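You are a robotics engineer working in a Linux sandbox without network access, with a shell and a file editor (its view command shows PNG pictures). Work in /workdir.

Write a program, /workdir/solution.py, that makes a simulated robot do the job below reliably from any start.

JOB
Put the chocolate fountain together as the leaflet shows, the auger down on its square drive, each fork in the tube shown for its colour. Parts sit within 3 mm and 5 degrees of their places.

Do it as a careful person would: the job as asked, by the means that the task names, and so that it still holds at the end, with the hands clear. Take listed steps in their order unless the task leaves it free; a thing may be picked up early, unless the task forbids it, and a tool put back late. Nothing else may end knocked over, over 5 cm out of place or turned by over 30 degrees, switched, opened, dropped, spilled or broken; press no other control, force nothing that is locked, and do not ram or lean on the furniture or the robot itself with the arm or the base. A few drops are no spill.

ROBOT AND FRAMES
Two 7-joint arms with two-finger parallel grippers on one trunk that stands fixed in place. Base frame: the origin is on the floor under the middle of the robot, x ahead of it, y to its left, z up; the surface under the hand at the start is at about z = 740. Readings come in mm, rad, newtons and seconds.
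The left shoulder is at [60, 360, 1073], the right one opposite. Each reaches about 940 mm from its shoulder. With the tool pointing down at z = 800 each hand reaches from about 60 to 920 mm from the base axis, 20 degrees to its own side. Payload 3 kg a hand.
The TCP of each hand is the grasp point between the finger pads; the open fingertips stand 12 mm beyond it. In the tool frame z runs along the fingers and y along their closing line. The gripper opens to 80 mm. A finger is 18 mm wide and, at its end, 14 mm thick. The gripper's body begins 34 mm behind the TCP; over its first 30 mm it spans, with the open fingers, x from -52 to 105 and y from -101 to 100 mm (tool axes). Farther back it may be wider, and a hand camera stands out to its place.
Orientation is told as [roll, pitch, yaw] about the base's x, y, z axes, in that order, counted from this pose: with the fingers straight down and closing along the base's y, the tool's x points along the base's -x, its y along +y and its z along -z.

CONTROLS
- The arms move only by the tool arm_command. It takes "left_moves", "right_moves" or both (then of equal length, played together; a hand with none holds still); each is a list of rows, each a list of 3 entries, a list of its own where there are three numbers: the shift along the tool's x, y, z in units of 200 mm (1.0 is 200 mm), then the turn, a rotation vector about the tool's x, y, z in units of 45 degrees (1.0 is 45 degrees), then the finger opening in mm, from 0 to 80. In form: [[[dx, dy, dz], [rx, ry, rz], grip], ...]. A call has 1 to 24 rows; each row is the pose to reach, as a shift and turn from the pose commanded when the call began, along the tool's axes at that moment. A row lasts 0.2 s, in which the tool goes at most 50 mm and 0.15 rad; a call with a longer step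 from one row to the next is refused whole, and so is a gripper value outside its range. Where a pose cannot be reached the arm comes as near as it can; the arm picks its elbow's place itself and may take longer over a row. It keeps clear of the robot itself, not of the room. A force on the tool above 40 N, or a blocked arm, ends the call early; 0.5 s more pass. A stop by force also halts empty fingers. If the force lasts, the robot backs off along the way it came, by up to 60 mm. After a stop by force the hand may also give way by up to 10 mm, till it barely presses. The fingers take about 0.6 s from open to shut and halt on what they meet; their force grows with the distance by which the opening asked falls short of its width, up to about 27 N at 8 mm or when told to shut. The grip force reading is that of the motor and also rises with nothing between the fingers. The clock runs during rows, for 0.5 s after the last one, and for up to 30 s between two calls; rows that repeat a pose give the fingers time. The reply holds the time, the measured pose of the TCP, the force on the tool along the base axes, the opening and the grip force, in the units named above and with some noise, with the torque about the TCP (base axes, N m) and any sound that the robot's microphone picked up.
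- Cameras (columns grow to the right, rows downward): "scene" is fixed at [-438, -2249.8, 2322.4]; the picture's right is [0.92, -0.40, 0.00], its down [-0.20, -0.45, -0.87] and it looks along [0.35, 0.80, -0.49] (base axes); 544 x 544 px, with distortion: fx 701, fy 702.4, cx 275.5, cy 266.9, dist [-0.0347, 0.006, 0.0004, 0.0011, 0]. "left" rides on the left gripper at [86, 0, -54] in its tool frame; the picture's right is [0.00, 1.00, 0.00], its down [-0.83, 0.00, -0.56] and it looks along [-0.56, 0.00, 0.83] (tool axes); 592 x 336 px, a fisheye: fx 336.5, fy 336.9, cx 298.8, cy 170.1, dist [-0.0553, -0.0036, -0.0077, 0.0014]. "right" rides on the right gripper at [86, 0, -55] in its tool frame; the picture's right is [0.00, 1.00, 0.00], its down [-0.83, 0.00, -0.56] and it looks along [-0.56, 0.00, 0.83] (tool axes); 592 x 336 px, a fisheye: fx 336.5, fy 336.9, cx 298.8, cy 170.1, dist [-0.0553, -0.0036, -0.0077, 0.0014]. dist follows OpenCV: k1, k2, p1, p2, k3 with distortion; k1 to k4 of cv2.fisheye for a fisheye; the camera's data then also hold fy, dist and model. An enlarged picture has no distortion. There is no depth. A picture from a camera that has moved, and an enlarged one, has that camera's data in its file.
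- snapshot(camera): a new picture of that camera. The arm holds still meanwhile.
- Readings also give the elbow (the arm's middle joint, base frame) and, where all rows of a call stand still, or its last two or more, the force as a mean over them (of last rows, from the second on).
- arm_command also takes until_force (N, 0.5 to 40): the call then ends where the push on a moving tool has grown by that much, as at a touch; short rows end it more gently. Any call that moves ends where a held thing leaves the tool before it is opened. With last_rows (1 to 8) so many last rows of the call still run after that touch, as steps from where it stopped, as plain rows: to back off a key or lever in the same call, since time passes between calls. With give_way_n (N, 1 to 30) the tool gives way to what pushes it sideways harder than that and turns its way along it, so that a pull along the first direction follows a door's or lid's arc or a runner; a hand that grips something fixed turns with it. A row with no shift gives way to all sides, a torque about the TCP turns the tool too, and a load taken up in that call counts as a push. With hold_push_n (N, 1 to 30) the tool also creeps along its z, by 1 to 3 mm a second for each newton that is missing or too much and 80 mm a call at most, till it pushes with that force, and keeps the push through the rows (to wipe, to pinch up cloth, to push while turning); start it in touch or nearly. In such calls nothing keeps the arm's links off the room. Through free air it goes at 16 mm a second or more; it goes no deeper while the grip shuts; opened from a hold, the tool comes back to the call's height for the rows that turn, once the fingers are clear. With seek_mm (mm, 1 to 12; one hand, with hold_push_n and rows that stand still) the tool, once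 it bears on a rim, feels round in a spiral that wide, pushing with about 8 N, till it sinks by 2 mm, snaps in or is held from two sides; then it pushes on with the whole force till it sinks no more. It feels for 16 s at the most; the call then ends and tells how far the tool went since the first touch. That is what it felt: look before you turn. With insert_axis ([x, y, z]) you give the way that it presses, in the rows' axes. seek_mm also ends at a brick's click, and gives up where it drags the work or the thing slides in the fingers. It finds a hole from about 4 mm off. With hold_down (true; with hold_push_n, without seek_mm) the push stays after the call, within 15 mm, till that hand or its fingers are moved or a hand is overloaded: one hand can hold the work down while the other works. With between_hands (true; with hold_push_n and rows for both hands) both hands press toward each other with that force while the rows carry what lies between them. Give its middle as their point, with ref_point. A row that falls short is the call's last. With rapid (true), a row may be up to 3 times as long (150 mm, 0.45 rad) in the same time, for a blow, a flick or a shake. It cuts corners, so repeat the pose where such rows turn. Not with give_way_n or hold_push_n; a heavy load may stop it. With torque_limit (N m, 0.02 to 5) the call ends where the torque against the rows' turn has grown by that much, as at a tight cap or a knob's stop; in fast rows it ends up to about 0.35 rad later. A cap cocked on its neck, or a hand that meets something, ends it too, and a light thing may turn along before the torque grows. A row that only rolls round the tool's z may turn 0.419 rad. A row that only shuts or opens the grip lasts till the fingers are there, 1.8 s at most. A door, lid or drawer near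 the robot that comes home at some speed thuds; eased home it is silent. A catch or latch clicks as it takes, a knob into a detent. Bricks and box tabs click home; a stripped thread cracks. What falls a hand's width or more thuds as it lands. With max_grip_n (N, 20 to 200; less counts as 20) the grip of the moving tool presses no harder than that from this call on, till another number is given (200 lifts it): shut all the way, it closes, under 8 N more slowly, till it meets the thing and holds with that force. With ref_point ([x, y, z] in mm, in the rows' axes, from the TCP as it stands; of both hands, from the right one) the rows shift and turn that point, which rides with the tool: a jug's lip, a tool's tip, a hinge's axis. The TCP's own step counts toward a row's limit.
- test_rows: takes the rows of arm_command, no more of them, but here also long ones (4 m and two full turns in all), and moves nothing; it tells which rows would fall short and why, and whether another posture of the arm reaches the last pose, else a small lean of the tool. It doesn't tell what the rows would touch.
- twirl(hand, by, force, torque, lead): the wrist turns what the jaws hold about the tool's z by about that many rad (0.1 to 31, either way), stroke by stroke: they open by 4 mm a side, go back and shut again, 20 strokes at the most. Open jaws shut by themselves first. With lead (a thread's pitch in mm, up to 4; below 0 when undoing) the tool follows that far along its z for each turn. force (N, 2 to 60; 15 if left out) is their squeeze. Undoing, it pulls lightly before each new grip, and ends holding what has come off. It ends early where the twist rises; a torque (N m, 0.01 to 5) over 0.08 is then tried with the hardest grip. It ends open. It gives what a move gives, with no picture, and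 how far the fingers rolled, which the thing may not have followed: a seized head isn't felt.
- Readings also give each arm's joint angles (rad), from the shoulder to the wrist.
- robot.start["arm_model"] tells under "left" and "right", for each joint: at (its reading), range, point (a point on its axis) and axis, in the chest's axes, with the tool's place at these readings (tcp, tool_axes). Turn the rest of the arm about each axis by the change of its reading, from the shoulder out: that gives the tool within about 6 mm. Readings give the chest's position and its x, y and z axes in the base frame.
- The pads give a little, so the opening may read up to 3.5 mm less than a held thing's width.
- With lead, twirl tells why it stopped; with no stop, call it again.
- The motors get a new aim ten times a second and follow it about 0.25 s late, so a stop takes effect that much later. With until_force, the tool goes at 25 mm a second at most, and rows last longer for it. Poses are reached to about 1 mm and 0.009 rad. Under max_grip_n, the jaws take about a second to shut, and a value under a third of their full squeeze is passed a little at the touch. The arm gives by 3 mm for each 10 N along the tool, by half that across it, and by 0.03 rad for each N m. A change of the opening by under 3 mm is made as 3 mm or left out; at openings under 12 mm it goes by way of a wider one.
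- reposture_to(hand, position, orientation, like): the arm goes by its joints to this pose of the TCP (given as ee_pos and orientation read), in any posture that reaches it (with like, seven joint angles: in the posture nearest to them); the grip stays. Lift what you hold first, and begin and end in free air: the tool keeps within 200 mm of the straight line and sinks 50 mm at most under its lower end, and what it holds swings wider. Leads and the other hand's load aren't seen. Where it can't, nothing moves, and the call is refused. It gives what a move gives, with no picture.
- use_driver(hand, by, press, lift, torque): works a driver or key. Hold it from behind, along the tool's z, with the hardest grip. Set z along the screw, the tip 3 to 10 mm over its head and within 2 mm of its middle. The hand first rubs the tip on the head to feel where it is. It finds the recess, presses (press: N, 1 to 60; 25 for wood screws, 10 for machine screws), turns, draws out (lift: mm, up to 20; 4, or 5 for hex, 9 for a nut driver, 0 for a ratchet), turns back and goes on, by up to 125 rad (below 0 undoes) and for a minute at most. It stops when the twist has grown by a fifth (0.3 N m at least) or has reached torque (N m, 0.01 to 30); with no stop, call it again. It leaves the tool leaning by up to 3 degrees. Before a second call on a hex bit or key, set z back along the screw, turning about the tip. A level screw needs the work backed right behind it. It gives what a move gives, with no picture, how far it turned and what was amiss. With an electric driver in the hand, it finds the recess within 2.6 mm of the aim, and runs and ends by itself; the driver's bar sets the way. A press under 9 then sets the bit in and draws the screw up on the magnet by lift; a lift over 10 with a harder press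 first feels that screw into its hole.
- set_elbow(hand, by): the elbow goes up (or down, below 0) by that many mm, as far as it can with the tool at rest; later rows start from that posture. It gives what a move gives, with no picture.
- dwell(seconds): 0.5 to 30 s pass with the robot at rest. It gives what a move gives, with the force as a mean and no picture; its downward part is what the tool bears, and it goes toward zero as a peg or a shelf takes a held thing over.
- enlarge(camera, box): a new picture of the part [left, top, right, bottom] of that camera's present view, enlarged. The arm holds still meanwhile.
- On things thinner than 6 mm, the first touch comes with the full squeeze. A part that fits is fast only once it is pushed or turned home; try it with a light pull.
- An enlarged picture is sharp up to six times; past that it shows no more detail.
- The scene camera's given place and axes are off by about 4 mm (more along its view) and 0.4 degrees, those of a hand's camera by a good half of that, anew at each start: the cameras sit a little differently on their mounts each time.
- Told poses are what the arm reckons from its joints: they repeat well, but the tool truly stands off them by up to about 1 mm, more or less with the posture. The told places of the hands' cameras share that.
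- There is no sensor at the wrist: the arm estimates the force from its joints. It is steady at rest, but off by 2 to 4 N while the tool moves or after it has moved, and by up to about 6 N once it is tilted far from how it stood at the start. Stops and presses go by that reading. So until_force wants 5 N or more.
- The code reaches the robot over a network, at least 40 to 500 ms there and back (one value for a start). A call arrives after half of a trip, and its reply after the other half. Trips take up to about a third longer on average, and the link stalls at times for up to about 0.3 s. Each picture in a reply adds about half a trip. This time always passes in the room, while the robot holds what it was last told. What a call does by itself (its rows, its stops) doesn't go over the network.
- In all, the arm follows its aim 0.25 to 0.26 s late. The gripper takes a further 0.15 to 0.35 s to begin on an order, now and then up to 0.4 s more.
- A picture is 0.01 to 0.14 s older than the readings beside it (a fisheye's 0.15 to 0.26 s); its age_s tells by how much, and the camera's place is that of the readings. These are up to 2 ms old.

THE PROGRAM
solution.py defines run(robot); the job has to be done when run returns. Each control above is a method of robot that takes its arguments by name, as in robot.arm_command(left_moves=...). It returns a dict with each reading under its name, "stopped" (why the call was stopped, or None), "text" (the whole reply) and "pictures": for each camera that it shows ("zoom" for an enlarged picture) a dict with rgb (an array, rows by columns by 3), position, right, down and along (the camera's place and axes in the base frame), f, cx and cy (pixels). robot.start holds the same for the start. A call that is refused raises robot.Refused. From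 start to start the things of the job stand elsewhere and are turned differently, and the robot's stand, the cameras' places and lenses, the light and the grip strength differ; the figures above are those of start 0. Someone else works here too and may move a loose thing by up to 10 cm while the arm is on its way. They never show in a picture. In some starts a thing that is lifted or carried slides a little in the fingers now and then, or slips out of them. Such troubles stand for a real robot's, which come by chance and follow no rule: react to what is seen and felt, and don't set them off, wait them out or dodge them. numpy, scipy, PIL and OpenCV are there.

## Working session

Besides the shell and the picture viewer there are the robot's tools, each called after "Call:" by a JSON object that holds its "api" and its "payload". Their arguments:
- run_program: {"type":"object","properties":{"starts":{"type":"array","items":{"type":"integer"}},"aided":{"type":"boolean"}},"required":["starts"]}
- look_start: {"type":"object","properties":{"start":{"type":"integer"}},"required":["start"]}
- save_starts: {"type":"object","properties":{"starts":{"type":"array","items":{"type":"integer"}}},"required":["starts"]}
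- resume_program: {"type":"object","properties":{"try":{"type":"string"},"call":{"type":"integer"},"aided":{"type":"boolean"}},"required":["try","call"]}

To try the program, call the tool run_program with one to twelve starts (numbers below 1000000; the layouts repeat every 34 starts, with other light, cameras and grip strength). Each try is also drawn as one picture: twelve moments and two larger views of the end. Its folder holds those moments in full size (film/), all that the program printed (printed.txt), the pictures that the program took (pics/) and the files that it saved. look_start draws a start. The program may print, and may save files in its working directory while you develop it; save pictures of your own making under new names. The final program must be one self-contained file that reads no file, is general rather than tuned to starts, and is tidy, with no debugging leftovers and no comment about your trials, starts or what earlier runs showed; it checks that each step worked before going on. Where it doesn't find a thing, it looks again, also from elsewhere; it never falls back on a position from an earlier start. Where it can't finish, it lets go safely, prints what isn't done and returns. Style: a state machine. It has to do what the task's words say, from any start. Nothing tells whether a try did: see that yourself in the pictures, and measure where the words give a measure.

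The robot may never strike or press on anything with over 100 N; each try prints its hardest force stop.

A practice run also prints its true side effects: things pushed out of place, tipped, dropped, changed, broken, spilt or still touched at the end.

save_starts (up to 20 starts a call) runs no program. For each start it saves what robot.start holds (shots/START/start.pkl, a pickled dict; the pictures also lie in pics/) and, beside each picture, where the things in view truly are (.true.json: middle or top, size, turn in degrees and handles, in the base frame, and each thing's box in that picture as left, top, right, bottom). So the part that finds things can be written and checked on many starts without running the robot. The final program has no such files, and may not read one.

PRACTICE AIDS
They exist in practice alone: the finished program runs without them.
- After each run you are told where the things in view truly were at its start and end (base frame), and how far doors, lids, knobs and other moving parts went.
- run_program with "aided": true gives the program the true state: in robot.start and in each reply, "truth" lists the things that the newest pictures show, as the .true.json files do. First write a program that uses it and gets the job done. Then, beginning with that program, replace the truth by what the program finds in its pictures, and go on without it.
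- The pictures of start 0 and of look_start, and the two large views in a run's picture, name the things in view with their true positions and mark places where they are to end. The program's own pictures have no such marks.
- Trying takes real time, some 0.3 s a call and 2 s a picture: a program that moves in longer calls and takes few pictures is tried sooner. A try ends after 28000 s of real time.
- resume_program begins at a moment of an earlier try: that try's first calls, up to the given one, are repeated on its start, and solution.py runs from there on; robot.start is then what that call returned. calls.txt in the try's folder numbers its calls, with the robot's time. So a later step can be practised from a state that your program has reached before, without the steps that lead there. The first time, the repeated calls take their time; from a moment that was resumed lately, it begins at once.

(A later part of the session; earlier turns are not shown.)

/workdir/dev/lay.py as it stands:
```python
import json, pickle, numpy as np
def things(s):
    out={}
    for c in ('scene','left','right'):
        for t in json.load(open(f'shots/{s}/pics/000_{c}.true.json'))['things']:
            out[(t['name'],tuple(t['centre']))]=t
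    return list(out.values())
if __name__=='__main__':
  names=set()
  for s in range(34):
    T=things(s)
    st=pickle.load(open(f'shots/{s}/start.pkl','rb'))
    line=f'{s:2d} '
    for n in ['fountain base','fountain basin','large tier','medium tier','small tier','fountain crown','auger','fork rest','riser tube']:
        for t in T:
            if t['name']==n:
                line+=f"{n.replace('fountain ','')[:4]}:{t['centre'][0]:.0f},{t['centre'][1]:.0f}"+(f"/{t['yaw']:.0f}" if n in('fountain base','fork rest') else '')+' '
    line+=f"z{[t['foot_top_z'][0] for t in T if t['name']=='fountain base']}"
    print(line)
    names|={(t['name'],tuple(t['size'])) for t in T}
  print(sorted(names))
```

View /workdir/v/a.png

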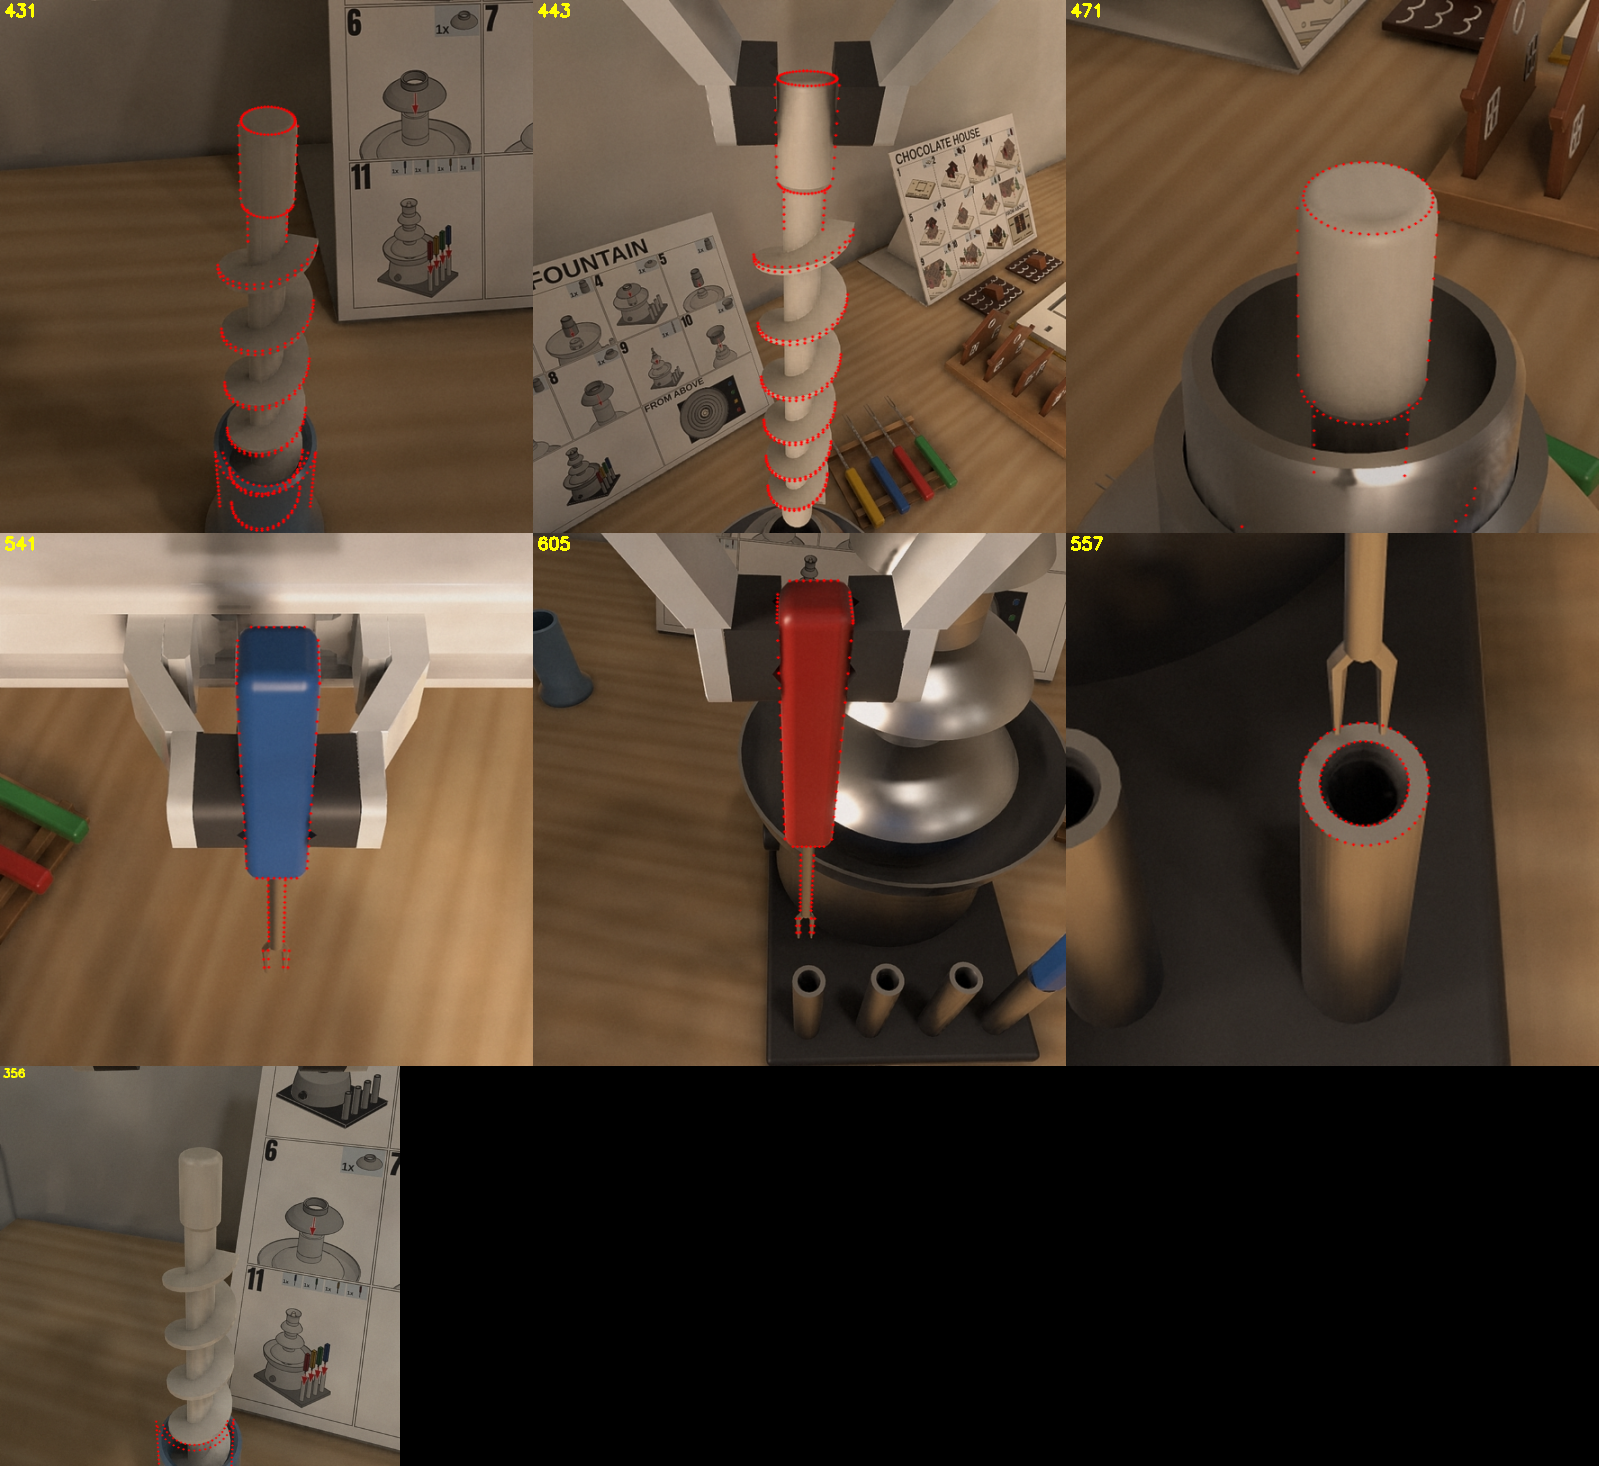

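```bash
cd /workdir; cat dev/wrap.py dev/common.py dev/ov.py dev/sum.py dev/ed.py dev/build.sh dev/x3.py; ls runs | tail -30; ls dev
```

```text
# ======================= DEV WRAPPER =======================
import pickle, time as _time, sys as _sys, traceback
np.set_printoptions(suppress=True, precision=1, linewidth=200)
_N={'fountain base':'base','fountain basin':'basin','riser tube':'riser','large tier':'large','medium tier':'medium','small tier':'small','fountain crown':'crown','auger':'auger','narrow pot':'pot','dipping fork':'fork'}
class _D: calls=0; truth=[]; recs=[]; job=None; state=''; pend=[]; t0=_time.process_time()
class _Proxy:
    def __init__(s,r): s._r=r; s.start=r.start; s.Refused=r.Refused
    def __getattr__(s,n):
        f=getattr(s._r,n)
        def g(**k):
            _flush(); r=f(**k); _D.calls+=1
            if n in('snapshot','enlarge'):
                _D.truth=r.get('truth',[])
                for p in r['pictures'].values(): p['n']=_D.calls; p['truth']=_D.truth
            elif r.get('stopped') and ('until_force' not in k or 'left the' in r['stopped']): print('   STOP',_D.calls,r['stopped'][:70],[r[h+'_ee_pos'] for h in HANDS if h+'_moves' in k])
            snd=[l for l in r.get('text','').split('\n') if 'sound' in l.lower() or 'thud' in l.lower() or 'heard' in l.lower()]
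            if snd: print('   SOUND',_D.calls,snd)
            return r
        return g
def _true_top(th,T):
    k={'spigot':None,'tube':None,'knob':'auger','handle':'fork'}.get(th.kind,th.kind); out=[]
    for t in T:
        kk=_N.get(t['name']); c=np.array(t['centre'],float)
        if kk=='base':
            ax=c-32*heading(t['yaw']); ax[2]=840
            if k=='base': out.append((ax,t))
            if th.kind=='tube': out+=[(ax+turned(t['yaw'])@np.r_[p,-6],t) for p in TUBE_PLACES]
        elif kk==k or (th.kind=='spigot' and kk in('basin','riser')):
            H=KINDS[kk].height if kk else 0
            if kk: out.append((c+(10*UP if kk=='basin' else H/2*th.up),t))
    return min(out,key=lambda o:norm(o[0]-th.top),default=(None,None))
_fit=fit
def fit(view,thing,*a,**k):
    f=_fit(view,thing,*a,**k); _D.pend.append((view,thing,f,_D.state)); return f
def _flush():
    P,_D.pend=_D.pend,[]
    for kind in dict.fromkeys('tier' if p[1].kind in TIERS else p[1].kind for p in P):
        Q=[p for p in P if ('tier' if p[1].kind in TIERS else p[1].kind)==kind]
        view,th,f,st=max(Q,key=lambda p:p[2].score); tt,t=_true_top(f.thing,view.picture.get('truth',[]))
        s=f"   fit#{view.picture['n']} {f.thing.name} {f.score:.2f} d{f.thing.top-th.top} up{np.degrees(f.thing.up[:2]) if not f.thing.lying else round(bearing(f.thing.up),1)}"
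        if len(Q)>1: s+=' 2nd %.2f'%sorted(p[2].score for p in Q)[-2]
        if tt is not None: s+=f" ERR{f.thing.top-tt} tilt{t['tilt']}"+(f" dyaw{wrap(bearing(f.thing.axes[:,0])-t['yaw']):.1f}" if kind in('base','auger') else '')
        print(s)
        _D.recs.append(dict(n=view.picture['n'],state=st,pic={k:v for k,v in view.picture.items() if k!='rgb'},tcp=view.tcp,tool=view.tool,place=view.place,cam=view.axes,opening=getattr(view,'opening',80),
            guess=(th.kind,th.top,th.axes),found=(f.thing.kind,f.thing.top,f.thing.axes),score=f.score))
_view=Rig._view
def _v(self,hand,picture):
    v=_view(self,hand,picture); v.opening=self.opening(hand); picture['hand']=hand; picture['mount']=self.mount[hand]; return v
Rig._view=_v
def _swivel(rig,h):
    tcp,R=rig.frame(h); W=arm_state(h,rig.pose(h))[0]; w=W[0,:3]*8/9+W[1,:3]/9; line=unit(w-shoulder(h)); ab=unit(UP-line*line[2]); e=np.array(rig.reply[h+'_elbow'])-shoulder(h)
    return np.degrees(np.arctan2(dot(e,np.cross(line,ab)),dot(e,ab)))
def _wrap_state(name):
    f=getattr(Job,name)
    def g(self):
        _flush(); _D.state=name; e=self.errand
        if name!='choose': print(f"[{_D.calls} t{self.rig.reply['time']:.0f}] {name}"+(f" {e.purpose} {e.thing.name} {e.hand} {e.score:.0f} pick{e.pick} drop{e.drop}" if name=='take' else ''))
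        try: return f(self)
        finally:
            _flush()
            if name=='survey': print('   ',self.scene.base and (self.scene.base.top[:2],round(bearing(self.scene.base.axes[:,0]))),' '.join(f'{t.colour or t.kind}{t.top[:2].round().astype(int)}' for t in self.scene.loose))
            if name=='calibrate': print('   mounts',{h:np.round(m,2).tolist() for h,m in self.rig.mount.items()},self.scene.base.top,bearing(self.scene.base.axes[:,0]),'left',self.scene.room.left,'far',self.scene.room.far)
    g.__name__=name; setattr(Job,name,g)
import inspect as _i
for _n,_f in list(vars(Job).items()):
    if callable(_f) and _f.__code__.co_argcount==1 and _n not in('run','progress') and not _n.startswith('_'): _wrap_state(_n)
_ld=Job.let_down
def _let(self,hand,target,yaw,height,force=8.0):
    h=_ld(self,hand,target,yaw,height,force); print(f"   down#{_D.calls} high {h:.1f} foot-off {(self.rig.held(hand).foot-self.errand.target.foot)[:2]} yaw {yaw:.0f} F{self.rig.reply[hand+'_contact_force']}"); return h
Job.let_down=_let
_go=Rig.go
def _g(self,hand,goal,pace=40.0):
    _go(self,hand,goal,pace); e=effort(goal-self.pose(hand)); sw=_swivel(self,hand)
    if e>6 or abs(sw)>20: print(f"   go#{_D.calls} {hand} {goal} off {e:.1f} swivel {sw:.0f} slack {arm_state(hand,goal)[1]:.0f} q{np.round(self.reply[hand+'_joint angles'],2).tolist()}")
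Rig.go=_g
def run(robot):
    out=_sys.stdout; _sys.stdout=open('log.txt','w',buffering=1)
    try:
        _D.job=Job(_Proxy(robot)); _D.job.MOST_TROUBLES=globals().get('_MOST',Job.MOST_TROUBLES); _D.job.run()
    except Exception: traceback.print_exc(file=_sys.stdout)
    finally:
        _flush(); pickle.dump(_D.recs,open('recs.pkl','wb')); j=_D.job
        _sys.stdout.close(); _sys.stdout=out
        print('END progress',j.progress(),'troubles',dict(j.troubles),'calls',_D.calls,'cpu',round(_time.process_time()-_D.t0),'t',j.rig.reply['time'])
import sys,pickle,glob,time,os; sys.path.insert(0,'/workdir/dev')
from mont import mont
import numpy as np,cv2
def src(names=None):
    return ''.join(open(f).read() for f in sorted(glob.glob('/workdir/src/*.py')) if names is None or os.path.basename(f)[0] in names)
NAMES={'fountain base':'base','fountain basin':'basin','riser tube':'riser','large tier':'large','medium tier':'medium','small tier':'small','fountain crown':'crown','auger':'auger','narrow pot':'pot','dipping fork':'fork','fork rest':'rest','leaflet':'leaflet'}
def truth(T):
    out={}
    for t in T:
        k=NAMES.get(t['name'])
        if k is None: continue
        c=np.array(t['centre'],float)
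        if k=='base': c[:2]-=32*np.array([np.cos(np.radians(t['yaw'])),np.sin(np.radians(t['yaw']))])
        out.setdefault(k,[]).append(np.r_[c,t['yaw']])
    return out
def overlay(view,wire,origin,axes,flip=True,im=None,col=(0,0,255)):
    im=np.ascontiguousarray(view.rgb[...,::-1]).copy() if im is None else im
    for p in view.project(origin+wire[0]@axes.T):
        if np.abs(p).max()<5000: cv2.circle(im,(int(p[0]*8),int(p[1]*8)),9,col,-1,cv2.LINE_AA,3)
    return np.ascontiguousarray(im[::-1,::-1]) if flip else im
def load_view(View,f,opening=80):
    r=pickle.load(open(f,'rb')); c=list(r['pictures'].values())[0]
    A=np.array([c[k] for k in('right','down','along')]).T
    M=np.array([[0,1,0],[-0.827,0,-0.5623],[-0.5623,0,0.827]]).T
    R=A@M.T; tcp=np.array(c['position'])-R@[86,0,-54.5]
    return View(c,tcp,R,opening,np.zeros(6))
def recs(run,G):
    run=glob.glob(f'/workdir/runs/{run}*')[0] if not os.path.exists(run) else run
    R=pickle.load(open(run+'/recs.pkl','rb'))
    for r in R: r['run']=run
    return R
def view_of(r,G,mount=None):
    f=pic_file(r['run'],r['n'])
    p=dict(r['pic'],rgb=cv2.imread(f)[...,::-1].copy())
    return G['View'](p,r['tcp'],r['tool'],r['opening'],p['mount'] if mount is None else mount)
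def draw(v,th,col=(0,0,255),im=None):
    im=np.ascontiguousarray(v.rgb[...,::-1]).copy() if im is None else im
    for p in v.project(th.wire(v.place)[0]):
        if np.abs(p).max()<5000: cv2.circle(im,(int(p[0]*8),int(p[1]*8)),8,col,-1,cv2.LINE_AA,3)
    return im
_PM={}
def pic_file(run,n):
    if run not in _PM:
        ns=[int(l.split()[0]) for l in open(run+'/calls.txt') if 'enlarge' in l or 'snapshot' in l]
        fs=sorted((f for f in glob.glob(run+'/pics/*.png') if not os.path.basename(f).startswith('000')),key=lambda f:int(os.path.basename(f).split('_')[0]))
        _PM[run]=dict(zip(ns,fs))
    return _PM[run][n]
from common import *
exec(src('abc'))
R=recs(sys.argv[1],globals()); ims=[]; ns=list(map(int,sys.argv[4:]))
for n in ns:
    Q=[r for r in R if r['n']==n]
    if not Q: ims.append(np.ascontiguousarray(cv2.imread(pic_file(R[0]['run'],n))[::-1,::-1])); continue
    v=view_of(Q[0],globals()); im=None
    for r in Q: im=draw(v,Thing(*r['found']),im=im)
    ims.append(np.ascontiguousarray(im[::-1,::-1]))
mont(ims,int(sys.argv[2]),'v/a.png',float(sys.argv[3]),ns)
import sys,glob,re
# prints only the noteworthy lines of the logs of a run
for d in sorted(glob.glob(f'/workdir/runs/{sys.argv[1]}*'),key=lambda d:int(d.split('start')[-1])):
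    print('==',d.split('/')[-1]); last=None; shown=None; nd=0
    for l in open(d+'/log.txt'):
        l=l.rstrip(); show=False
        if l.startswith('['):
            if ' take ' in l: last=l
            show=' aside ' in l or 'give_up' in l or 'finish' in l; nd=0; state=l.split()[2]
            if show: shown=last
        elif 'fit#' in l:
            sc=float(re.search(r' (-?[01]\.\d\d) d',l).group(1)); m=re.search(r'ERR\[(.*?)\]',l); e=max(abs(float(x)) for x in m.group(1).split()) if m else 0
            d_=max(abs(float(x)) for x in re.search(r' d\[(.*?)\]',l).group(1).split())
            show=(sc<0.48 or e>2.6 or (d_>3 and state in('seat','plant','check_seated','put_aside','hand_over')) or d_>12) and state!='calibrate'
            l=l+' '+state
        elif 'down#' in l: nd+=1; show=nd>1 or abs(float(l.split()[2]))>2.5
        elif 'go#' in l: show=float(l.split('off')[1].split()[0])>5 or abs(float(l.split('swivel')[1].split()[0]))>35
        else: show=not l.startswith(('forks,','   mounts','    (array'))
        if show:
            if last is not shown: print(re.sub(r' +',' ',last)[:130]); shown=last
            print(re.sub(r'(?<=\S) +',' ',l)[:int(sys.argv[2]) if len(sys.argv)>2 else 150])
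def sub(name,*pairs):
    import glob
    p=glob.glob(f'/workdir/src/{name}*.py')[0] if len(name)==1 else name; s=open(p).read()
    for a,b in zip(pairs[::2],pairs[1::2]):
        assert s.count(a)==1,(p,s.count(a),a[:80])
        s=s.replace(a,b)
    open(p,'w').write(s)
def block(name,start,end,new):
    import glob
    p=glob.glob(f'/workdir/src/{name}*.py')[0]; s=open(p).read()
    assert s.count(start)==1,(start,s.count(start)); a=s.index(start); b=s.index(end,a+1) if end else len(s)
    open(p,'w').write(s[:a]+new+s[b:])
#!/bin/bash
cd /workdir
if [ "$1" = final ]; then cat src/*.py > solution.py; else cat src/*.py dev/wrap.py $1 > solution.py; fi
python -m py_compile solution.py && python -m pyflakes solution.py 2>/dev/null | head; wc -l solution.py
_MOST=2
008_start27
008_start7
009_start15
009_start19
009_start2
009_start22
009_start25
009_start30
009_start7
009_start8
010_start0
011_start0
012_start0
013_start0
014_start0
015_start0
016_start0
017_start0
018_start0
018_start10
018_start18
018_start29
019_start0
020_start0
021_start0
021_start10
022_start10
022_start18
022_start2
022_start29
b1.py
b2.py
b3.py
build.sh
common.py
e1.py
e2.py
e3.py
e4.py
e5.py
e6.py
e7.py
e8.py
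ed.py
kin.py
lay.py
lib0.py
lib1.py
m2.py
m3.py
meas.py
mont.py
mos.py
ov.py
p1.py
p2.py
p3.py
p4.py
p5.py
p6.py
show.py
sum.py
t1.py
t2.py
t3.py
t4.py
t5.py
t6.py
t7.py
t8.py
wrap.py
x1.py
x2.py
x3.py
```

```bash
cd /workdir; python dev/sum.py 022 170; python dev/sum.py 021 170 | head -40; python dev/sum.py 018 170 | head -60
```

```text
== 022_start2
[70 t137] take aside crown left 19 pick[ 804.5 -36.5 773.6 -210. 24. ] drop[310. 240. 773.6 -22.5 24. ]
[317 t570] take seat small tier left 16 pick[768.5 86.5 776.1 60. 17. ] drop[ 591.2 41.5 1012.1 -30. 17. ]
choose: there is no way to take the next thing
choose: there is no way to take the next thing
[373 t664] give_up
not done: auger, crown, red fork, yellow fork, green fork, blue fork
== 022_start10
[69 t130] take aside crown left 20 pick[ 764. -80. 773.1 -210. 17. ] drop[ 310. -140. 773.1 -60. 17. ]
[107 t206] take seat basin right 22 pick[483.5 235. 769. 52.5 0. ] drop[581.4 -6.9 854. 37.5 0. ]
   fit#123 basin 0.65 d[ 0.7 0. -6.7] up[0.2 0.1] 2nd 0.51 ERR[ 1.3 -2.1 -0.4] tilt0 seat
[177 t313] take seat large tier left 21 pick[506. 452.5 777. 15. 0. ] drop[582.6 -8.7 898. -37.5 0. ]
   STOP 193 stopped in row 4 (left hand): the held thing left the tool; the comman [[446.6, 356.7, 1052.2]]
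   SOUND 193 ['heard: thud']
seat: the large tier has slipped out of the fingers
[426 t719] take seat auger left 19 pick[731. 313. 950.4 -7.5 -20. ] drop[ 582. -7. 1041.4 -37.5 -20. ]
   down#450 high 13.4 foot-off [ 1.2 -1.4] yaw -38 F[-1.3, 0.8, 1.7]
   down#453 high 12.7 foot-off [ 0.6 -1.7] yaw -56 F[-1.8, -0.2, -0.5]
   down#459 high 10.0 foot-off [-0.7 -1.6] yaw -61 F[-0.5, -0.1, -2.2]
   down#464 high 12.6 foot-off [ 2.1 -2.2] yaw -51 F[0.5, -0.5, 0.9]
   down#467 high 1.3 foot-off [ 1.5 -2.1] yaw -66 F[0.5, -0.3, 2.5]
[516 t856] take hand over blue fork right 23 pick[ 653.9 -206.6 766.2 166.8 0. ] drop[468.8 -85.8 899. 10. 0. ]
   fit#541 blue fork 0.73 d[ 1.3 -2. -4.7] up[ 0.2 -0.5] ERR[ 0.4 -1.4 -3.7] tilt0 hand_over
[567 t944] take hand over red fork right 23 pick[ 645.5 -241.8 766.2 166.9 0. ] drop[449.1 26.4 899. 10. 0. ]
   fit#593 red fork 0.73 d[ 0.8 -2.6 -4.8] up[ 0.1 -0.4] ERR[ 0.8 -1.9 -4.3] tilt0 hand_over
   fit#605 red fork 0.83 d[-1.8 -0.4 3.5] up[-0.6 -0.3] ERR[0.9 0.6 0.1] tilt1 plant
[618 t1037] take hand over green fork right 22 pick[ 637.5 -277. 766.5 166.9 0. ] drop[462.2 -48.4 899. 10. 0. ]
   fit#644 green fork 0.74 d[-0.1 0.2 -3.7] up[-0.5 0.6] ERR[ 0.5 -0.8 -2.2] tilt1 hand_over
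[671 t1131] take hand over yellow fork right 18 pick[ 669.7 -173. 768.3 160.5 -15. ] drop[455.7 -11. 899. 10. 0. ]
   fit#698 yellow fork 0.74 d[-0.1 2.7 -4.3] up[-1.4 3.6] ERR[ 0.8 -1.4 -3.2] tilt4 hand_over
[730 t1236] finish
the fountain is assembled
== 022_start18
[74 t123] take aside crown left 18 pick[774.5 40. 772.1 -22.5 -8. ] drop[ 310. -140. 772.1 -7.5 -8. ]
[351 t521] take seat auger left 16 pick[761. 275.5 950.9 15. -30. ] drop[ 548.1 -7.6 1041.9 -22.5 -30. ]
   fit#356 pot 0.38 d[16. 10.1 0. ] up[0. 0.] ERR[14. 6.6 0.5] tilt0 take
take: the pot is not where it was
[391 t579] take seat auger left 16 pick[764. 277. 950.9 15. -30. ] drop[ 546.5 -9.5 1041.9 -22.5 -30. ]
   fit#396 pot 0.36 d[12.8 8.7 -0. ] up[0. 0.] ERR[13.8 6.7 0.5] tilt0 take
take: the pot is not where it was
[396 t586] give_up
not done: auger, crown, red fork, yellow fork, green fork, blue fork
== 022_start29
[74 t149] take seat basin left 22 pick[558.5 266.5 769. -7.5 0. ] drop[493.1 22.9 854. -37.5 0. ]
   fit#94 basin 0.55 d[-1.3 1.2 -4.6] up[-1.9 -0.1] ERR[-0.4 -0.1 2.9] tilt0 seat
   down#101 high 8.8 foot-off [-0.1 1.6] yaw -38 F[-1.8, 3.6, -2.8]
   fit#104 basin 0.64 d[ 0.7 -0.5 -4.8] up[-0. 0.2] ERR[ 0.4 -0.4 1. ] tilt1 seat
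   down#110 high 1.1 foot-off [0. 0.6] yaw -38 F[0.5, -0.9, -2.7]
[280 t488] take seat riser right 16 pick[ 873.5 -230. 800.9 15. -15. ] drop[ 494.2 23. 1013.9 45. -15. ]
   STOP 295 stopped in row 4 (right hand): the held thing left the tool; the comma [[872.4, -230.1, 875.1]]
seat: the right arm was stopped: stopped in row 4 (right hand): the held thing left the tool; the commanded pose is now the measured one
recover: the riser has slipped out of the fingers
[296 t515] give_up
not done: riser, small, auger, crown, red fork, yellow fork, green fork, blue fork
== 021_start0
[257 t426] take seat riser right 18 pick[ 873.5 -335. 800.4 180. 10. ] drop[ 664.1 -43.1 1013.4 30. 10. ]
   STOP 270 stopped in row 8 (right hand): the held thing left the tool; the commanded pose is now the measured one
   SOUND 270 ['heard: thud']
seat: the riser has slipped out of the fingers
choose: the riser is not in sight
choose: the riser is not in sight
choose: the riser is not in sight
choose: the riser is not in sight
choose: the riser is not in sight
choose: the riser is not in sight
[447 t735] give_up
not done: riser, small, auger, crown, red fork, yellow fork, green fork, blue fork
== 021_start10
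[69 t130] take aside crown left 20 pick[ 764. -80. 773.1 -210. 17. ] drop[ 310. -140. 773.1 -60. 17. ]
[221 t382] take seat riser right 17 pick[ 656. -377. 801.1 90. 17. ] drop[582.4 -7.3 958.1 37.5 17. ]
the riser is not seen in its place
   fit#248 riser 0.64 d[-1. 0.5 3.4] up[0. 0.] ERR[ 0. -1.6 2.9] tilt0 check_seated
[256 t438] take seat medium tier left 21 pick[699.5 440.5 775. -15. 0. ] drop[582. -9.1 954. -37.5 0. ]
the medium tier is not seen in its place
   fit#290 medium tier 0.41 d[ 2.3 -4.1 5.6] up[0. 0.] ERR[ 2.9 -3. 5.6] tilt0 check_seated
[298 t504] take seat riser right 23 pick[ 824. -326. 799. 0. 0.] drop[ 581.6 -6.9 1012. 37.5 0. ]
take: the right hand finds no free way
[333 t566] take seat riser right 23 pick[ 825.5 -327.5 799. 0. 0. ] drop[ 581. -11. 1012. 37.5 0. ]
take: the right hand finds no free way
[368 t630] take seat riser right 23 pick[ 825.5 -327.5 799. 0. 0. ] drop[ 581. -8. 1012. 37.5 0. ]
take: the right hand finds no free way
[401 t687] take seat riser right 23 pick[ 825.5 -327.5 799. 0. 0. ] drop[ 581. -6.5 1012. 37.5 0. ]
take: the right hand finds no free way
[434 t746] take seat riser right 23 pick[ 825.5 -327.5 799. 0. 0. ] drop[ 581. -8. 1012. 37.5 0. ]
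take: the right hand finds no free way
[469 t807] take seat riser right 23 pick[ 825.5 -329. 799. 0. 0. ] drop[ 581. -11. 1012. 37.5 0. ]
take: the right hand finds no free way
[504 t870] take seat riser right 23 pick[ 824. -327.5 799. 0. 0. ] drop[ 581. -8. 1012. 37.5 0. ]
take: the right hand finds no free way
[504 t870] give_up
not done: riser, small, auger, crown, red fork, yellow fork, green fork, blue fork
== 018_start0
   STOP 61 stopped in row 16 (left hand): the arm was blocked; the commanded pose is now the measured one
the left arm was stopped: stopped in row 16 (left hand): the arm was blocked; the commanded pose is now the measured one
   STOP 78 stopped in row 4 (left hand): the arm was blocked; the commanded pose is now the measured one
the left arm was stopped: stopped in row 4 (left hand): the arm was blocked; the commanded pose is now the measured one
   go#79 left [516.6 235.5 991.2 -55.3 -10.7] off 0.7 swivel -40 slack 59 q[1.58, -0.69, -1.34, 2.48, -0.76, 0.84, -0.18]
   STOP 80 stopped in row 5 (left hand): the arm was blocked; the commanded pose is now the measured one
the left arm was stopped: stopped in row 5 (left hand): the arm was blocked; the commanded pose is now the measured one
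   go#81 left [ 415.3 452.9 1016.5 -22.5 -8. ] off 1.4 swivel -49 slack 43 q[0.74, -0.99, -1.02, 2.72, -0.85, 1.11, -0.03]
   STOP 82 stopped in row 7 (left hand): the arm was blocked; the commanded pose is now the measured one
the left arm was stopped: stopped in row 7 (left hand): the arm was blocked; the commanded pose is now the measured one
   go#83 left [ 422.1 447.9 1051.9 -22.5 -7.8] off 0.7 swivel -49 slack 66 q[0.77, -1.01, -0.95, 2.66, -0.78, 1.19, -0.02]
   go#84 left [ 430. 330. 1120. -22.5 -7.8] off 0.9 swivel -40 slack 102 q[0.95, -0.92, -0.72, 2.57, -0.58, 1.25, 0.19]
   STOP 85 stopped in row 6 (left hand): the arm was blocked (forearm on something outside); the commanded pose is now the measured one
the left arm was stopped: stopped in row 6 (left hand): the arm was blocked (forearm on something outside); the commanded pose is now the measured one
   go#86 left [ 689.7 98. 1007.6 -157.5 22. ] off 0.5 swivel -40 slack 68 q[2.63, -0.72, -1.96, 1.77, -1.15, 1.09, -1.67]
   go#87 left [ 689.7 98. 837.6 -157.5 22. ] off 0.7 swivel -46 slack 37 q[2.73, -1.0, -2.13, 1.77, -1.48, 0.98, -1.47]
   go#90 left [716.4 117.4 845. -37.5 -8. ] off 0.8 swivel -49 slack 54 q[2.7, -1.02, -2.17, 1.64, -1.01, 0.9, 0.23]
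   go#93 left [702.2 133.3 840.2 -45. -22. ] off 0.6 swivel -53 slack 18 q[2.54, -1.02, -2.16, 1.85, -1.18, 0.55, 0.2]
   go#96 left [702. 133.1 940.2 -44.6 -22. ] off 0.7 swivel -52 slack 35 q[2.41, -0.91, -1.96, 1.88, -1.02, 0.69, 0.12]
   go#97 left [ 768.2 180.7 937.6 -135. 22. ] off 1.1 swivel -49 slack 78 q[2.69, -0.98, -2.05, 1.51, -1.31, 1.24, -1.43]
   go#98 left [ 768.2 180.7 837.6 -135. 22. ] off 1.3 swivel -50 slack 62 q[2.74, -1.12, -2.14, 1.5, -1.43, 1.15, -1.36]
   go#101 left [ 767.6 181.8 1007.7 -135.1 21.9] off 0.4 swivel -48 slack 91 q[2.66, -0.9, -1.97, 1.48, -1.24, 1.33, -1.5]
   go#102 left [ 600. 100. 1120. -135.1 21.9] off 0.9 swivel -39 slack 101 q[2.4, -0.59, -1.56, 1.84, -0.98, 1.44, -1.31]
   go#103 left [785.8 209.9 890. -22.5 -8. ] off 1.4 swivel -45 slack 73 q[2.69, -0.99, -2.24, 1.45, -0.85, 0.97, 0.23]
   go#104 left [785.8 209.9 845. -22.5 -8. ] off 1.1 swivel -48 slack 65 q[2.68, -1.08, -2.23, 1.44, -0.96, 0.94, 0.26]
   go#107 left [786.1 210. 890.9 -22.8 -8.2] off 0.7 swivel -48 slack 72 q[2.65, -1.02, -2.18, 1.45, -0.92, 1.0, 0.25]
   go#108 left [ 779. 180.5 1010.2 60. -22. ] off 1.3 swivel -41 slack 25 q[2.85, -0.86, -2.18, 1.3, -1.08, 1.4, 1.8]
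   go#109 left [779. 180.5 840.2 60. -22. ] off 1.0 swivel -46 slack 17 q[2.86, -1.11, -2.24, 1.36, -1.31, 1.23, 1.96]
   go#112 left [ 778.7 180.4 1010. 59.9 -22.3] off 0.9 swivel -46 slack 25 q[2.82, -0.92, -2.08, 1.29, -1.17, 1.45, 1.81]
   STOP 113 stopped in row 15 (left hand): the arm was blocked (forearm on something outside); the commanded pose is now the measured one
the left arm was stopped: stopped in row 15 (left hand): the arm was blocked (forearm on something outside); the commanded pose is now the measured one
   STOP 114 stopped in row 3 (left hand): the arm was blocked (forearm on something outside); the commanded pose is now the measured one
the left arm was stopped: stopped in row 3 (left hand): the arm was blocked (forearm on something outside); the commanded pose is now the measured one
   STOP 115 stopped in row 2 (left hand): the arm was blocked (forearm on something outside); the commanded pose is now the measured one
the left arm was stopped: stopped in row 2 (left hand): the arm was blocked (forearm on something outside); the commanded pose is now the measured one
   STOP 117 stopped in row 5 (left hand): the arm was blocked (forearm on something outside); the commanded pose is now the measured one
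the left arm was stopped: stopped in row 5 (left hand): the arm was blocked (forearm on something outside); the commanded pose is now the measured one
   STOP 118 stopped in row 9 (left hand): the arm was blocked (forearm on something outside); the commanded pose is now the measured one
the left arm was stopped: stopped in row 9 (left hand): the arm was blocked (forearm on something outside); the commanded pose is now the measured one
   STOP 119 stopped in row 2 (left hand): the arm was blocked (forearm on something outside); the commanded pose is now the measured one
the left arm was stopped: stopped in row 2 (left hand): the arm was blocked (forearm on something outside); the commanded pose is now the measured one
   STOP 120 stopped in row 2 (left hand): the arm was blocked; the commanded pose is now the measured one
the left arm was stopped: stopped in row 2 (left hand): the arm was blocked; the commanded pose is now the measured one
   STOP 121 stopped in row 2 (left hand): the arm was blocked; the commanded pose is now the measured one
the left arm was stopped: stopped in row 2 (left hand): the arm was blocked; the commanded pose is now the measured one
   STOP 122 stopped in row 2 (left hand): the arm was blocked; the commanded pose is now the measured one
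the left arm was stopped: stopped in row 2 (left hand): the arm was blocked; the commanded pose is now the measured one
   STOP 123 stopped in row 2 (left hand): the arm was blocked; the commanded pose is now the measured one
the left arm was stopped: stopped in row 2 (left hand): the arm was blocked; the commanded pose is now the measured one
   STOP 124 stopped in row 2 (left hand): the arm was blocked; the commanded pose is now the measured one
the left arm was stopped: stopped in row 2 (left hand): the arm was blocked; the commanded pose is now the measured one
   STOP 125 stopped in row 2 (left hand): the arm was blocked; the commanded pose is now the measured one
the left arm was stopped: stopped in row 2 (left hand): the arm was blocked; the commanded pose is now the measured one
   STOP 126 stopped in row 2 (left hand): the arm was blocked (forearm on something outside); the commanded pose is now the measured one
the left arm was stopped: stopped in row 2 (left hand): the arm was blocked (forearm on something outside); the commanded pose is now the measured one
   STOP 127 stopped in row 2 (left hand): the arm was blocked; the commanded pose is now the measured one
the left arm was stopped: stopped in row 2 (left hand): the arm was blocked; the commanded pose is now the measured one
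   STOP 128 stopped in row 2 (left hand): the arm was blocked; the commanded pose is now the measured one
the left arm was stopped: stopped in row 2 (left hand): the arm was blocked; the commanded pose is now the measured oneTraceback (most recent call last):
  File "/workdir/dev/sum.py", line 21, in <module>
    print(re.sub(r'(?<=\S) +',' ',l)[:int(sys.argv[2]) if len(sys.argv)>2 else 150])
    ~~~~~^^^^^^^^^^^^^^^^^^^^^^^^^^^^^^^^^^^^^^^^^^^^^^^^^^^^^^^^^^^^^^^^^^^^^^^^^^^
BrokenPipeError: [Errno 32] Broken pipe
```

```bash
cd /workdir; cat runs/022_start10/log.txt | cut -c1-170 | head -90; ls runs/022_start29 runs/022_start29/film; cat dev/t2.py
```

```text
[0 t0] survey
    (array([579.5,  -9.5]), -167) basin[484 235] large[506 452] crown[764 -80] riser[ 521 -239] riser[ 822 -326] riser[ 656 -376] small[722 206] medium[700 440] red[ 595 
[24 t34] read_leaflet
forks, from the base's +y to its -y: blue, green, yellow, red
[28 t48] calibrate
   fit#31 base 0.73 d[ 1.2 -0.4 -3.6] up[0. 0.] 2nd 0.73 ERR[ 0.2 -3.  -3.6] tilt0 dyaw0.1
   fit#34 base 0.76 d[-0.   0.   0.1] up[-0.1  0.2] 2nd 0.75 ERR[-0.7 -2.3 -3.8] tilt0 dyaw0.3
   fit#38 base 0.79 d[ 3.6  0.5 -4.5] up[0. 0.] 2nd 0.79 ERR[ 2.7 -2.1 -4.5] tilt0 dyaw-0.0
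   fit#41 base 0.74 d[ 3.8 -0.3 -4.7] up[0. 0.] 2nd 0.73 ERR[ 2.9 -2.9 -4.7] tilt0 dyaw-0.0
   fit#46 base 0.78 d[ 1.2  1.6 -2.9] up[0. 0.] 2nd 0.77 ERR[ 0.3 -1.  -2.9] tilt0 dyaw0.2
   fit#54 base 0.79 d[ 2.2  3.8 -1. ] up[0. 0.] 2nd 0.79 ERR[ 3.5  1.5 -1. ] tilt0 dyaw-0.0
   fit#57 base 0.75 d[-1.2  5.  -1.2] up[0. 0.] 2nd 0.74 ERR[ 0.1  2.7 -1.2] tilt0 dyaw0.4
   fit#61 base 0.79 d[-3.3  2.4 -1.3] up[0. 0.] 2nd 0.77 ERR[-2.   0.1 -1.3] tilt0 dyaw0.4
   fit#64 base 0.77 d[ 0.3  0.1 -1.5] up[0. 0.] 2nd 0.77 ERR[ 1.6 -2.2 -1.5] tilt0 dyaw0.4
   fit#69 base 0.79 d[-0.   0.2 -0.8] up[0.6 0.1] 2nd 0.79 ERR[ 3.6 -1.1 -2.4] tilt0 dyaw0.2
   mounts {'left': [3.05, 0.28, -1.65, -0.07, -0.06, -0.02], 'right': [1.42, 2.07, -3.86, -0.0, -0.03, 0.08]} [581.4  -6.9 840. ] -168.8265907996635 left 584.0 far 1017.1
[69 t130] take aside crown left 20 pick[ 764.   -80.   773.1 -210.    17. ] drop[ 310.  -140.   773.1  -60.    17. ]
   fit#79 crown 0.70 d[ 2.7  4.3 -0.1] up[0. 0.] ERR[-0.3  1.3  0.4] tilt0
[84 t162] put_aside
   fit#91 crown 0.68 d[-0.1  0.1 -0.1] up[-0.4  0.2] ERR[ 0.1 -0.2 -0.6] tilt0
   down#94 high -0.9 foot-off [ 0.4 -0.3] yaw -60 F[0.1, -1.7, -0.4]
[96 t184] sight_tower
   fit#107 base 0.71 d[ 0.3 -1.9 -0.1] up[0. 0.] ERR[ 1.4 -1.8 -0.1] tilt0 dyaw0.2
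[107 t206] take seat basin right 22 pick[483.5 235.  769.   52.5   0. ] drop[581.4  -6.9 854.   37.5   0. ]
   fit#113 basin 0.67 d[ 2.2  1.2 -0.3] up[0. 0.] ERR[ 1.7 -1.8 -0.3] tilt0
[118 t224] seat
   fit#123 basin 0.65 d[ 0.7  0.  -6.7] up[0.2 0.1] 2nd 0.51 ERR[ 1.3 -2.1 -0.4] tilt0
   down#130 high -0.5 foot-off [1.  0.2] yaw 38 F[-0.8, -0.1, -0.3]
[130 t242] check_seated
   fit#134 basin 0.66 d[ 1.  -0.3 -0.5] up[0. 0.] ERR[ 0.7 -2.  -0.5] tilt0
[134 t246] sight_tower
   fit#137 basin 0.66 d[ 0.8  0.  -0.3] up[0. 0.] ERR[ 0.6 -1.7 -0.3] tilt0
[137 t251] take seat riser right 18 pick[ 521.  -239.   801.1   22.5   17. ] drop[581.8  -8.7 902.1  37.5  17. ]
   fit#145 riser 0.70 d[3.1 1.6 0.1] up[0. 0.] ERR[ 0.1 -1.4  0.6] tilt0
[152 t274] seat
   fit#157 riser 0.71 d[ 0.1 -0.2  0.9] up[ 0.3 -0.5] ERR[ 0.6 -1.9  0.2] tilt1
   down#164 high 0.6 foot-off [ 0.4 -0.5] yaw 38 F[-1.9, -0.1, 2.7]
[164 t292] check_seated
   fit#168 riser 0.63 d[ 0.2 -0.4  1.1] up[0. 0.] ERR[ 0.8 -2.1  0.6] tilt0
[168 t296] sight_tower
   fit#177 riser 0.67 d[-0.1  1.6  0.2] up[0. 0.] ERR[ 0.4 -0.1 -0.3] tilt0
[177 t313] take seat large tier left 21 pick[506.  452.5 777.   15.    0. ] drop[582.6  -8.7 898.  -37.5   0. ]
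   fit#184 large tier 0.67 d[2.1 3.2 0.1] up[0. 0.] 2nd 0.57 ERR[0.1 0.7 0.1] tilt0
[191 t336] seat
   STOP 193 stopped in row 4 (left hand): the held thing left the tool; the comman [[446.6, 356.7, 1052.2]]
   SOUND 193 ['heard: thud']
seat: the large tier has slipped out of the fingers
[193 t340] recover
[197 t346] survey
    (array([582.5,  -9.5]), -170) large[474 376] crown[ 311 -144] riser[ 826 -328] riser[ 658 -377] small[724 208] medium[701 444] red[ 597 -232] yellow[ 615 -158] green[
[222 t382] sight_tower
   fit#231 riser 0.66 d[-0.1  2.3  0.2] up[0. 0.] ERR[ 0.4 -0.2 -0.3] tilt0
[231 t410] take seat large tier left 20 pick[474.5 376.  777.    0.    0. ] drop[582.5  -9.5 898.  -37.5   0. ]
   fit#238 large tier 0.67 d[0.8 1.8 0. ] up[0. 0.] 2nd 0.58 ERR[0.3 0.8 0. ] tilt0
[242 t430] seat
   fit#249 large tier 0.70 d[-0.2  0.1  1.2] up[0.3 0.2] ERR[-0.1  0.5  0.5] tilt0
   down#256 high 0.6 foot-off [ 0.3 -0. ] yaw -38 F[-0.3, -0.1, 0.6]
[256 t452] check_seated
   fit#260 large tier 0.57 d[0.6 0.2 0.1] up[0. 0.] ERR[-0.1  0.   0.1] tilt0
[260 t456] sight_tower
   fit#269 riser 0.68 d[ 0.5 -1.7  0.1] up[0. 0.] ERR[ 0.9 -2.  -0.4] tilt0
[269 t473] take seat riser right 17 pick[ 657.5 -377.   801.1   75.    17. ] drop[582.4  -7.2 958.1  37.5  17. ]
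   fit#274 riser 0.69 d[1.5 1.2 0.1] up[0. 0.] ERR[ 0.  -1.8  0.6] tilt0
[281 t492] seat
   fit#289 riser 0.73 d[ 0.8 -0.5  0.3] up[-0.1 -0.2] ERR[ 0.7 -1.8  0.4] tilt0
   down#296 high -0.1 foot-off [-0.5  0.4] yaw 38 F[-0.6, 0.0, 3.5]
[296 t514] check_seated
   fit#300 riser 0.63 d[-0.5  0.3  0.7] up[0. 0.] ERR[ 0.4 -1.7  0.2] tilt0
[300 t518] sight_tower
   fit#308 riser 0.63 d[-1.   2.1  0.2] up[0. 0.] ERR[-0.1  0.1 -0.3] tilt0
[308 t534] take seat medium tier left 21 pick[701.  443.5 775.  -15.    0. ] drop[582.9  -9.  954.  -37.5   0. ]
   fit#317 medium tier 0.70 d[0.5 1.1 0.2] up[0. 0.] 2nd 0.65 ERR[0.5 0.6 0.2] tilt0
[324 t561] seat
   fit#333 medium tier 0.68 d[-0.8  0.5  0.1] up[ 0.2 -0.3] ERR[-0.1  0.1  0.8] tilt0
   down#340 high -0.8 foot-off [ 1.1 -0.4] yaw -38 F[-1.3, 0.1, -1.3]
[340 t586] check_seated
   fit#344 medium tier 0.56 d[ 1.1 -0.4  0.7] up[0. 0.] ERR[-0.   0.7  0.7] tilt0
[344 t590] sight_tower
   fit#353 riser 0.70 d[ 0.6 -2.1  0.1] up[0. 0.] ERR[ 0.5 -2.  -0.4] tilt0
[353 t606] take seat riser right 23 pick[ 825.5 -327.5  799.     0.     0. ] drop[ 581.9   -6.9 1012.    37.5    0. ]
   fit#360 riser 0.70 d[1.7 1.1 0.1] up[0. 0.] ERR[-0.8 -1.4  0.6] tilt0
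[365 t627] seat
   fit#375 riser 0.72 d[ 0.4  0.6 -0.1] up[0.1 0.1] ERR[ 0.6 -1.8 -0.1] tilt0
   down#382 high 0.0 foot-off [0.5 1. ] yaw 38 F[-0.1, 0.7, 1.8]
[382 t652] check_seated
   fit#386 riser 0.64 d[-0.3  0.4  0.4] up[0. 0.] ERR[ 0.2 -1.6  0.9] tilt0
[386 t657] sight_tower
   fit#394 riser 0.64 d[-0.5  2.   0.2] up[0. 0.] ERR[ 0.  -0.   0.7] tilt0
[394 t671] take seat small tier left 21 pick[723.5 208.  774.  -52.5   0. ] drop[ 582.5   -9.  1010.   -37.5    0. ]
   fit#399 small tier 0.75 d[ 0.   2.4 -0. ] up[0. 0.] 2nd 0.72 ERR[0.5 0.4 0.5] tilt0
runs/022_start29:
calls.txt
film
film.png
log.txt
pics
printed.txt
recs.pkl
solution.py

runs/022_start29/film:
00_0s.png
01_23s.png
02_56s.png
03_84s.png
04_115s.png
05_145s.png
06_182s.png
07_228s.png
08_283s.png
09_351s.png
10_432s.png
11_515s.png
from common import *
from lay import things
exec(src('abcdef'))
SH={9:(0,100),14:(0,50),22:(-50,50),26:(0,50),30:(0,50)}
class FakePlan(Plan):
    def __init__(s,low,high,step):
        s.low,s.step=np.array(low,float),step; s.grid=np.stack(np.meshgrid(*(np.arange(a,b,step) for a,b in zip(low,high)),indexing='ij'),-1)
def scene_of(s):
    TT=things(s); T=truth(TT); sh=np.array(SH.get(s,(0,0)))
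    for t in TT:
        if t['name'] in('door slab','side wall','gable wall'): sh=np.array(t['centre'][:2])-[{'d':581,'s':623,'g':707}[t['name'][0]],-495]
    if abs(sh[0])>60: sh[0]=0
    R=Room.__new__(Room); R.plan=FakePlan((190,-580),(1160,800),4.); x,y=np.moveaxis(R.plan.grid,-1,0)
    R.leaflet=np.array([875+sh[0],30+sh[1]]); R.far=R.leaflet[0]+193; R.left=585+sh[1]
    R.strange=spread((abs(x-670-sh[0])<90)&(y<-430+sh[1]),4.); R.inland=spread((x<325)|(y>575+sh[1])|(x>R.far),4.)
    S=Scene(); S.room=R; b=T['base'][0]; S.base=Thing('base',np.r_[b[:2],840],turned(b[3])); S.pot=Thing('pot',np.r_[T['auger'][0][:2],815])
    S.loose=[Thing(k,np.r_[t[:2],740+KINDS[k].height+8*(k=='auger')]) for k in('basin','riser','large','medium','small','crown','auger') for t in T[k]]
    S.order=('blue','green','yellow','red'); S.rest=T['rest'][0][:2] if 'rest' in T else np.array([0,0.])
    for f,c in zip(T.get('fork',[]),np.random.default_rng(s).permutation(list(COLOURS))): S.loose.append(lying_fork(str(c),f[:3]-37*heading(f[3]+90),f[3]+90,20))
    return S
def fmt(e): return f"{(e.thing.colour or e.thing.kind)[:3]}{'*' if e.purpose=='aside' else ''}{e.hand[0].upper()}{e.pick[4]:.0f}:{e.score:.0f}"
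if __name__=='__main__':
  for s in map(int,sys.argv[1:]):
    S=scene_of(s); moved=Counter(); line=f'{s:2d} n{[len(plan_sights(S,h)) for h in HANDS]}'; t0=time.time()
    while S.built<9:
        e=next_part(S,moved)
        if e.purpose=='aside' or e.score<12: line+=' '+fmt(e)
        if e.purpose=='aside': moved[e.thing.kind]+=1; S.replace(e.thing,e.target)
        else: S.replace(e.thing,None); S.built+=1
    line+=f' ({time.time()-t0:.0f}s) |'; t0=time.time()
    while S.loose:
        e=next_fork(S,moved); line+=' '+fmt(e); k=wrap(e.pick[3]-bearing(e.thing.up),180)
        if abs(k)>1: line+=f'k{k:.0f}'
        if e.purpose=='aside': moved[e.thing.colour]+=1; S.replace(e.thing,e.target)
        else:
            S.replace(e.thing,None); load=squared(e.thing,e.pick).into(e.pick[:3],tool_axes(e.pick))
            try: g,t=plan_meeting(S,e.hand,load,e.drop[4])
            except Trouble: line+='!MEET'
            a=wrap(e.drop[3]-bearing(S.base.axes[:,0])-180)
            if e.drop[4] or abs(a)>1: line+=f'/t{e.drop[4]:.0f},{a:.0f}'
            S.planted.append(e.thing.colour)
    print(line,f'({time.time()-t0:.0f}s)',flush=True)
```

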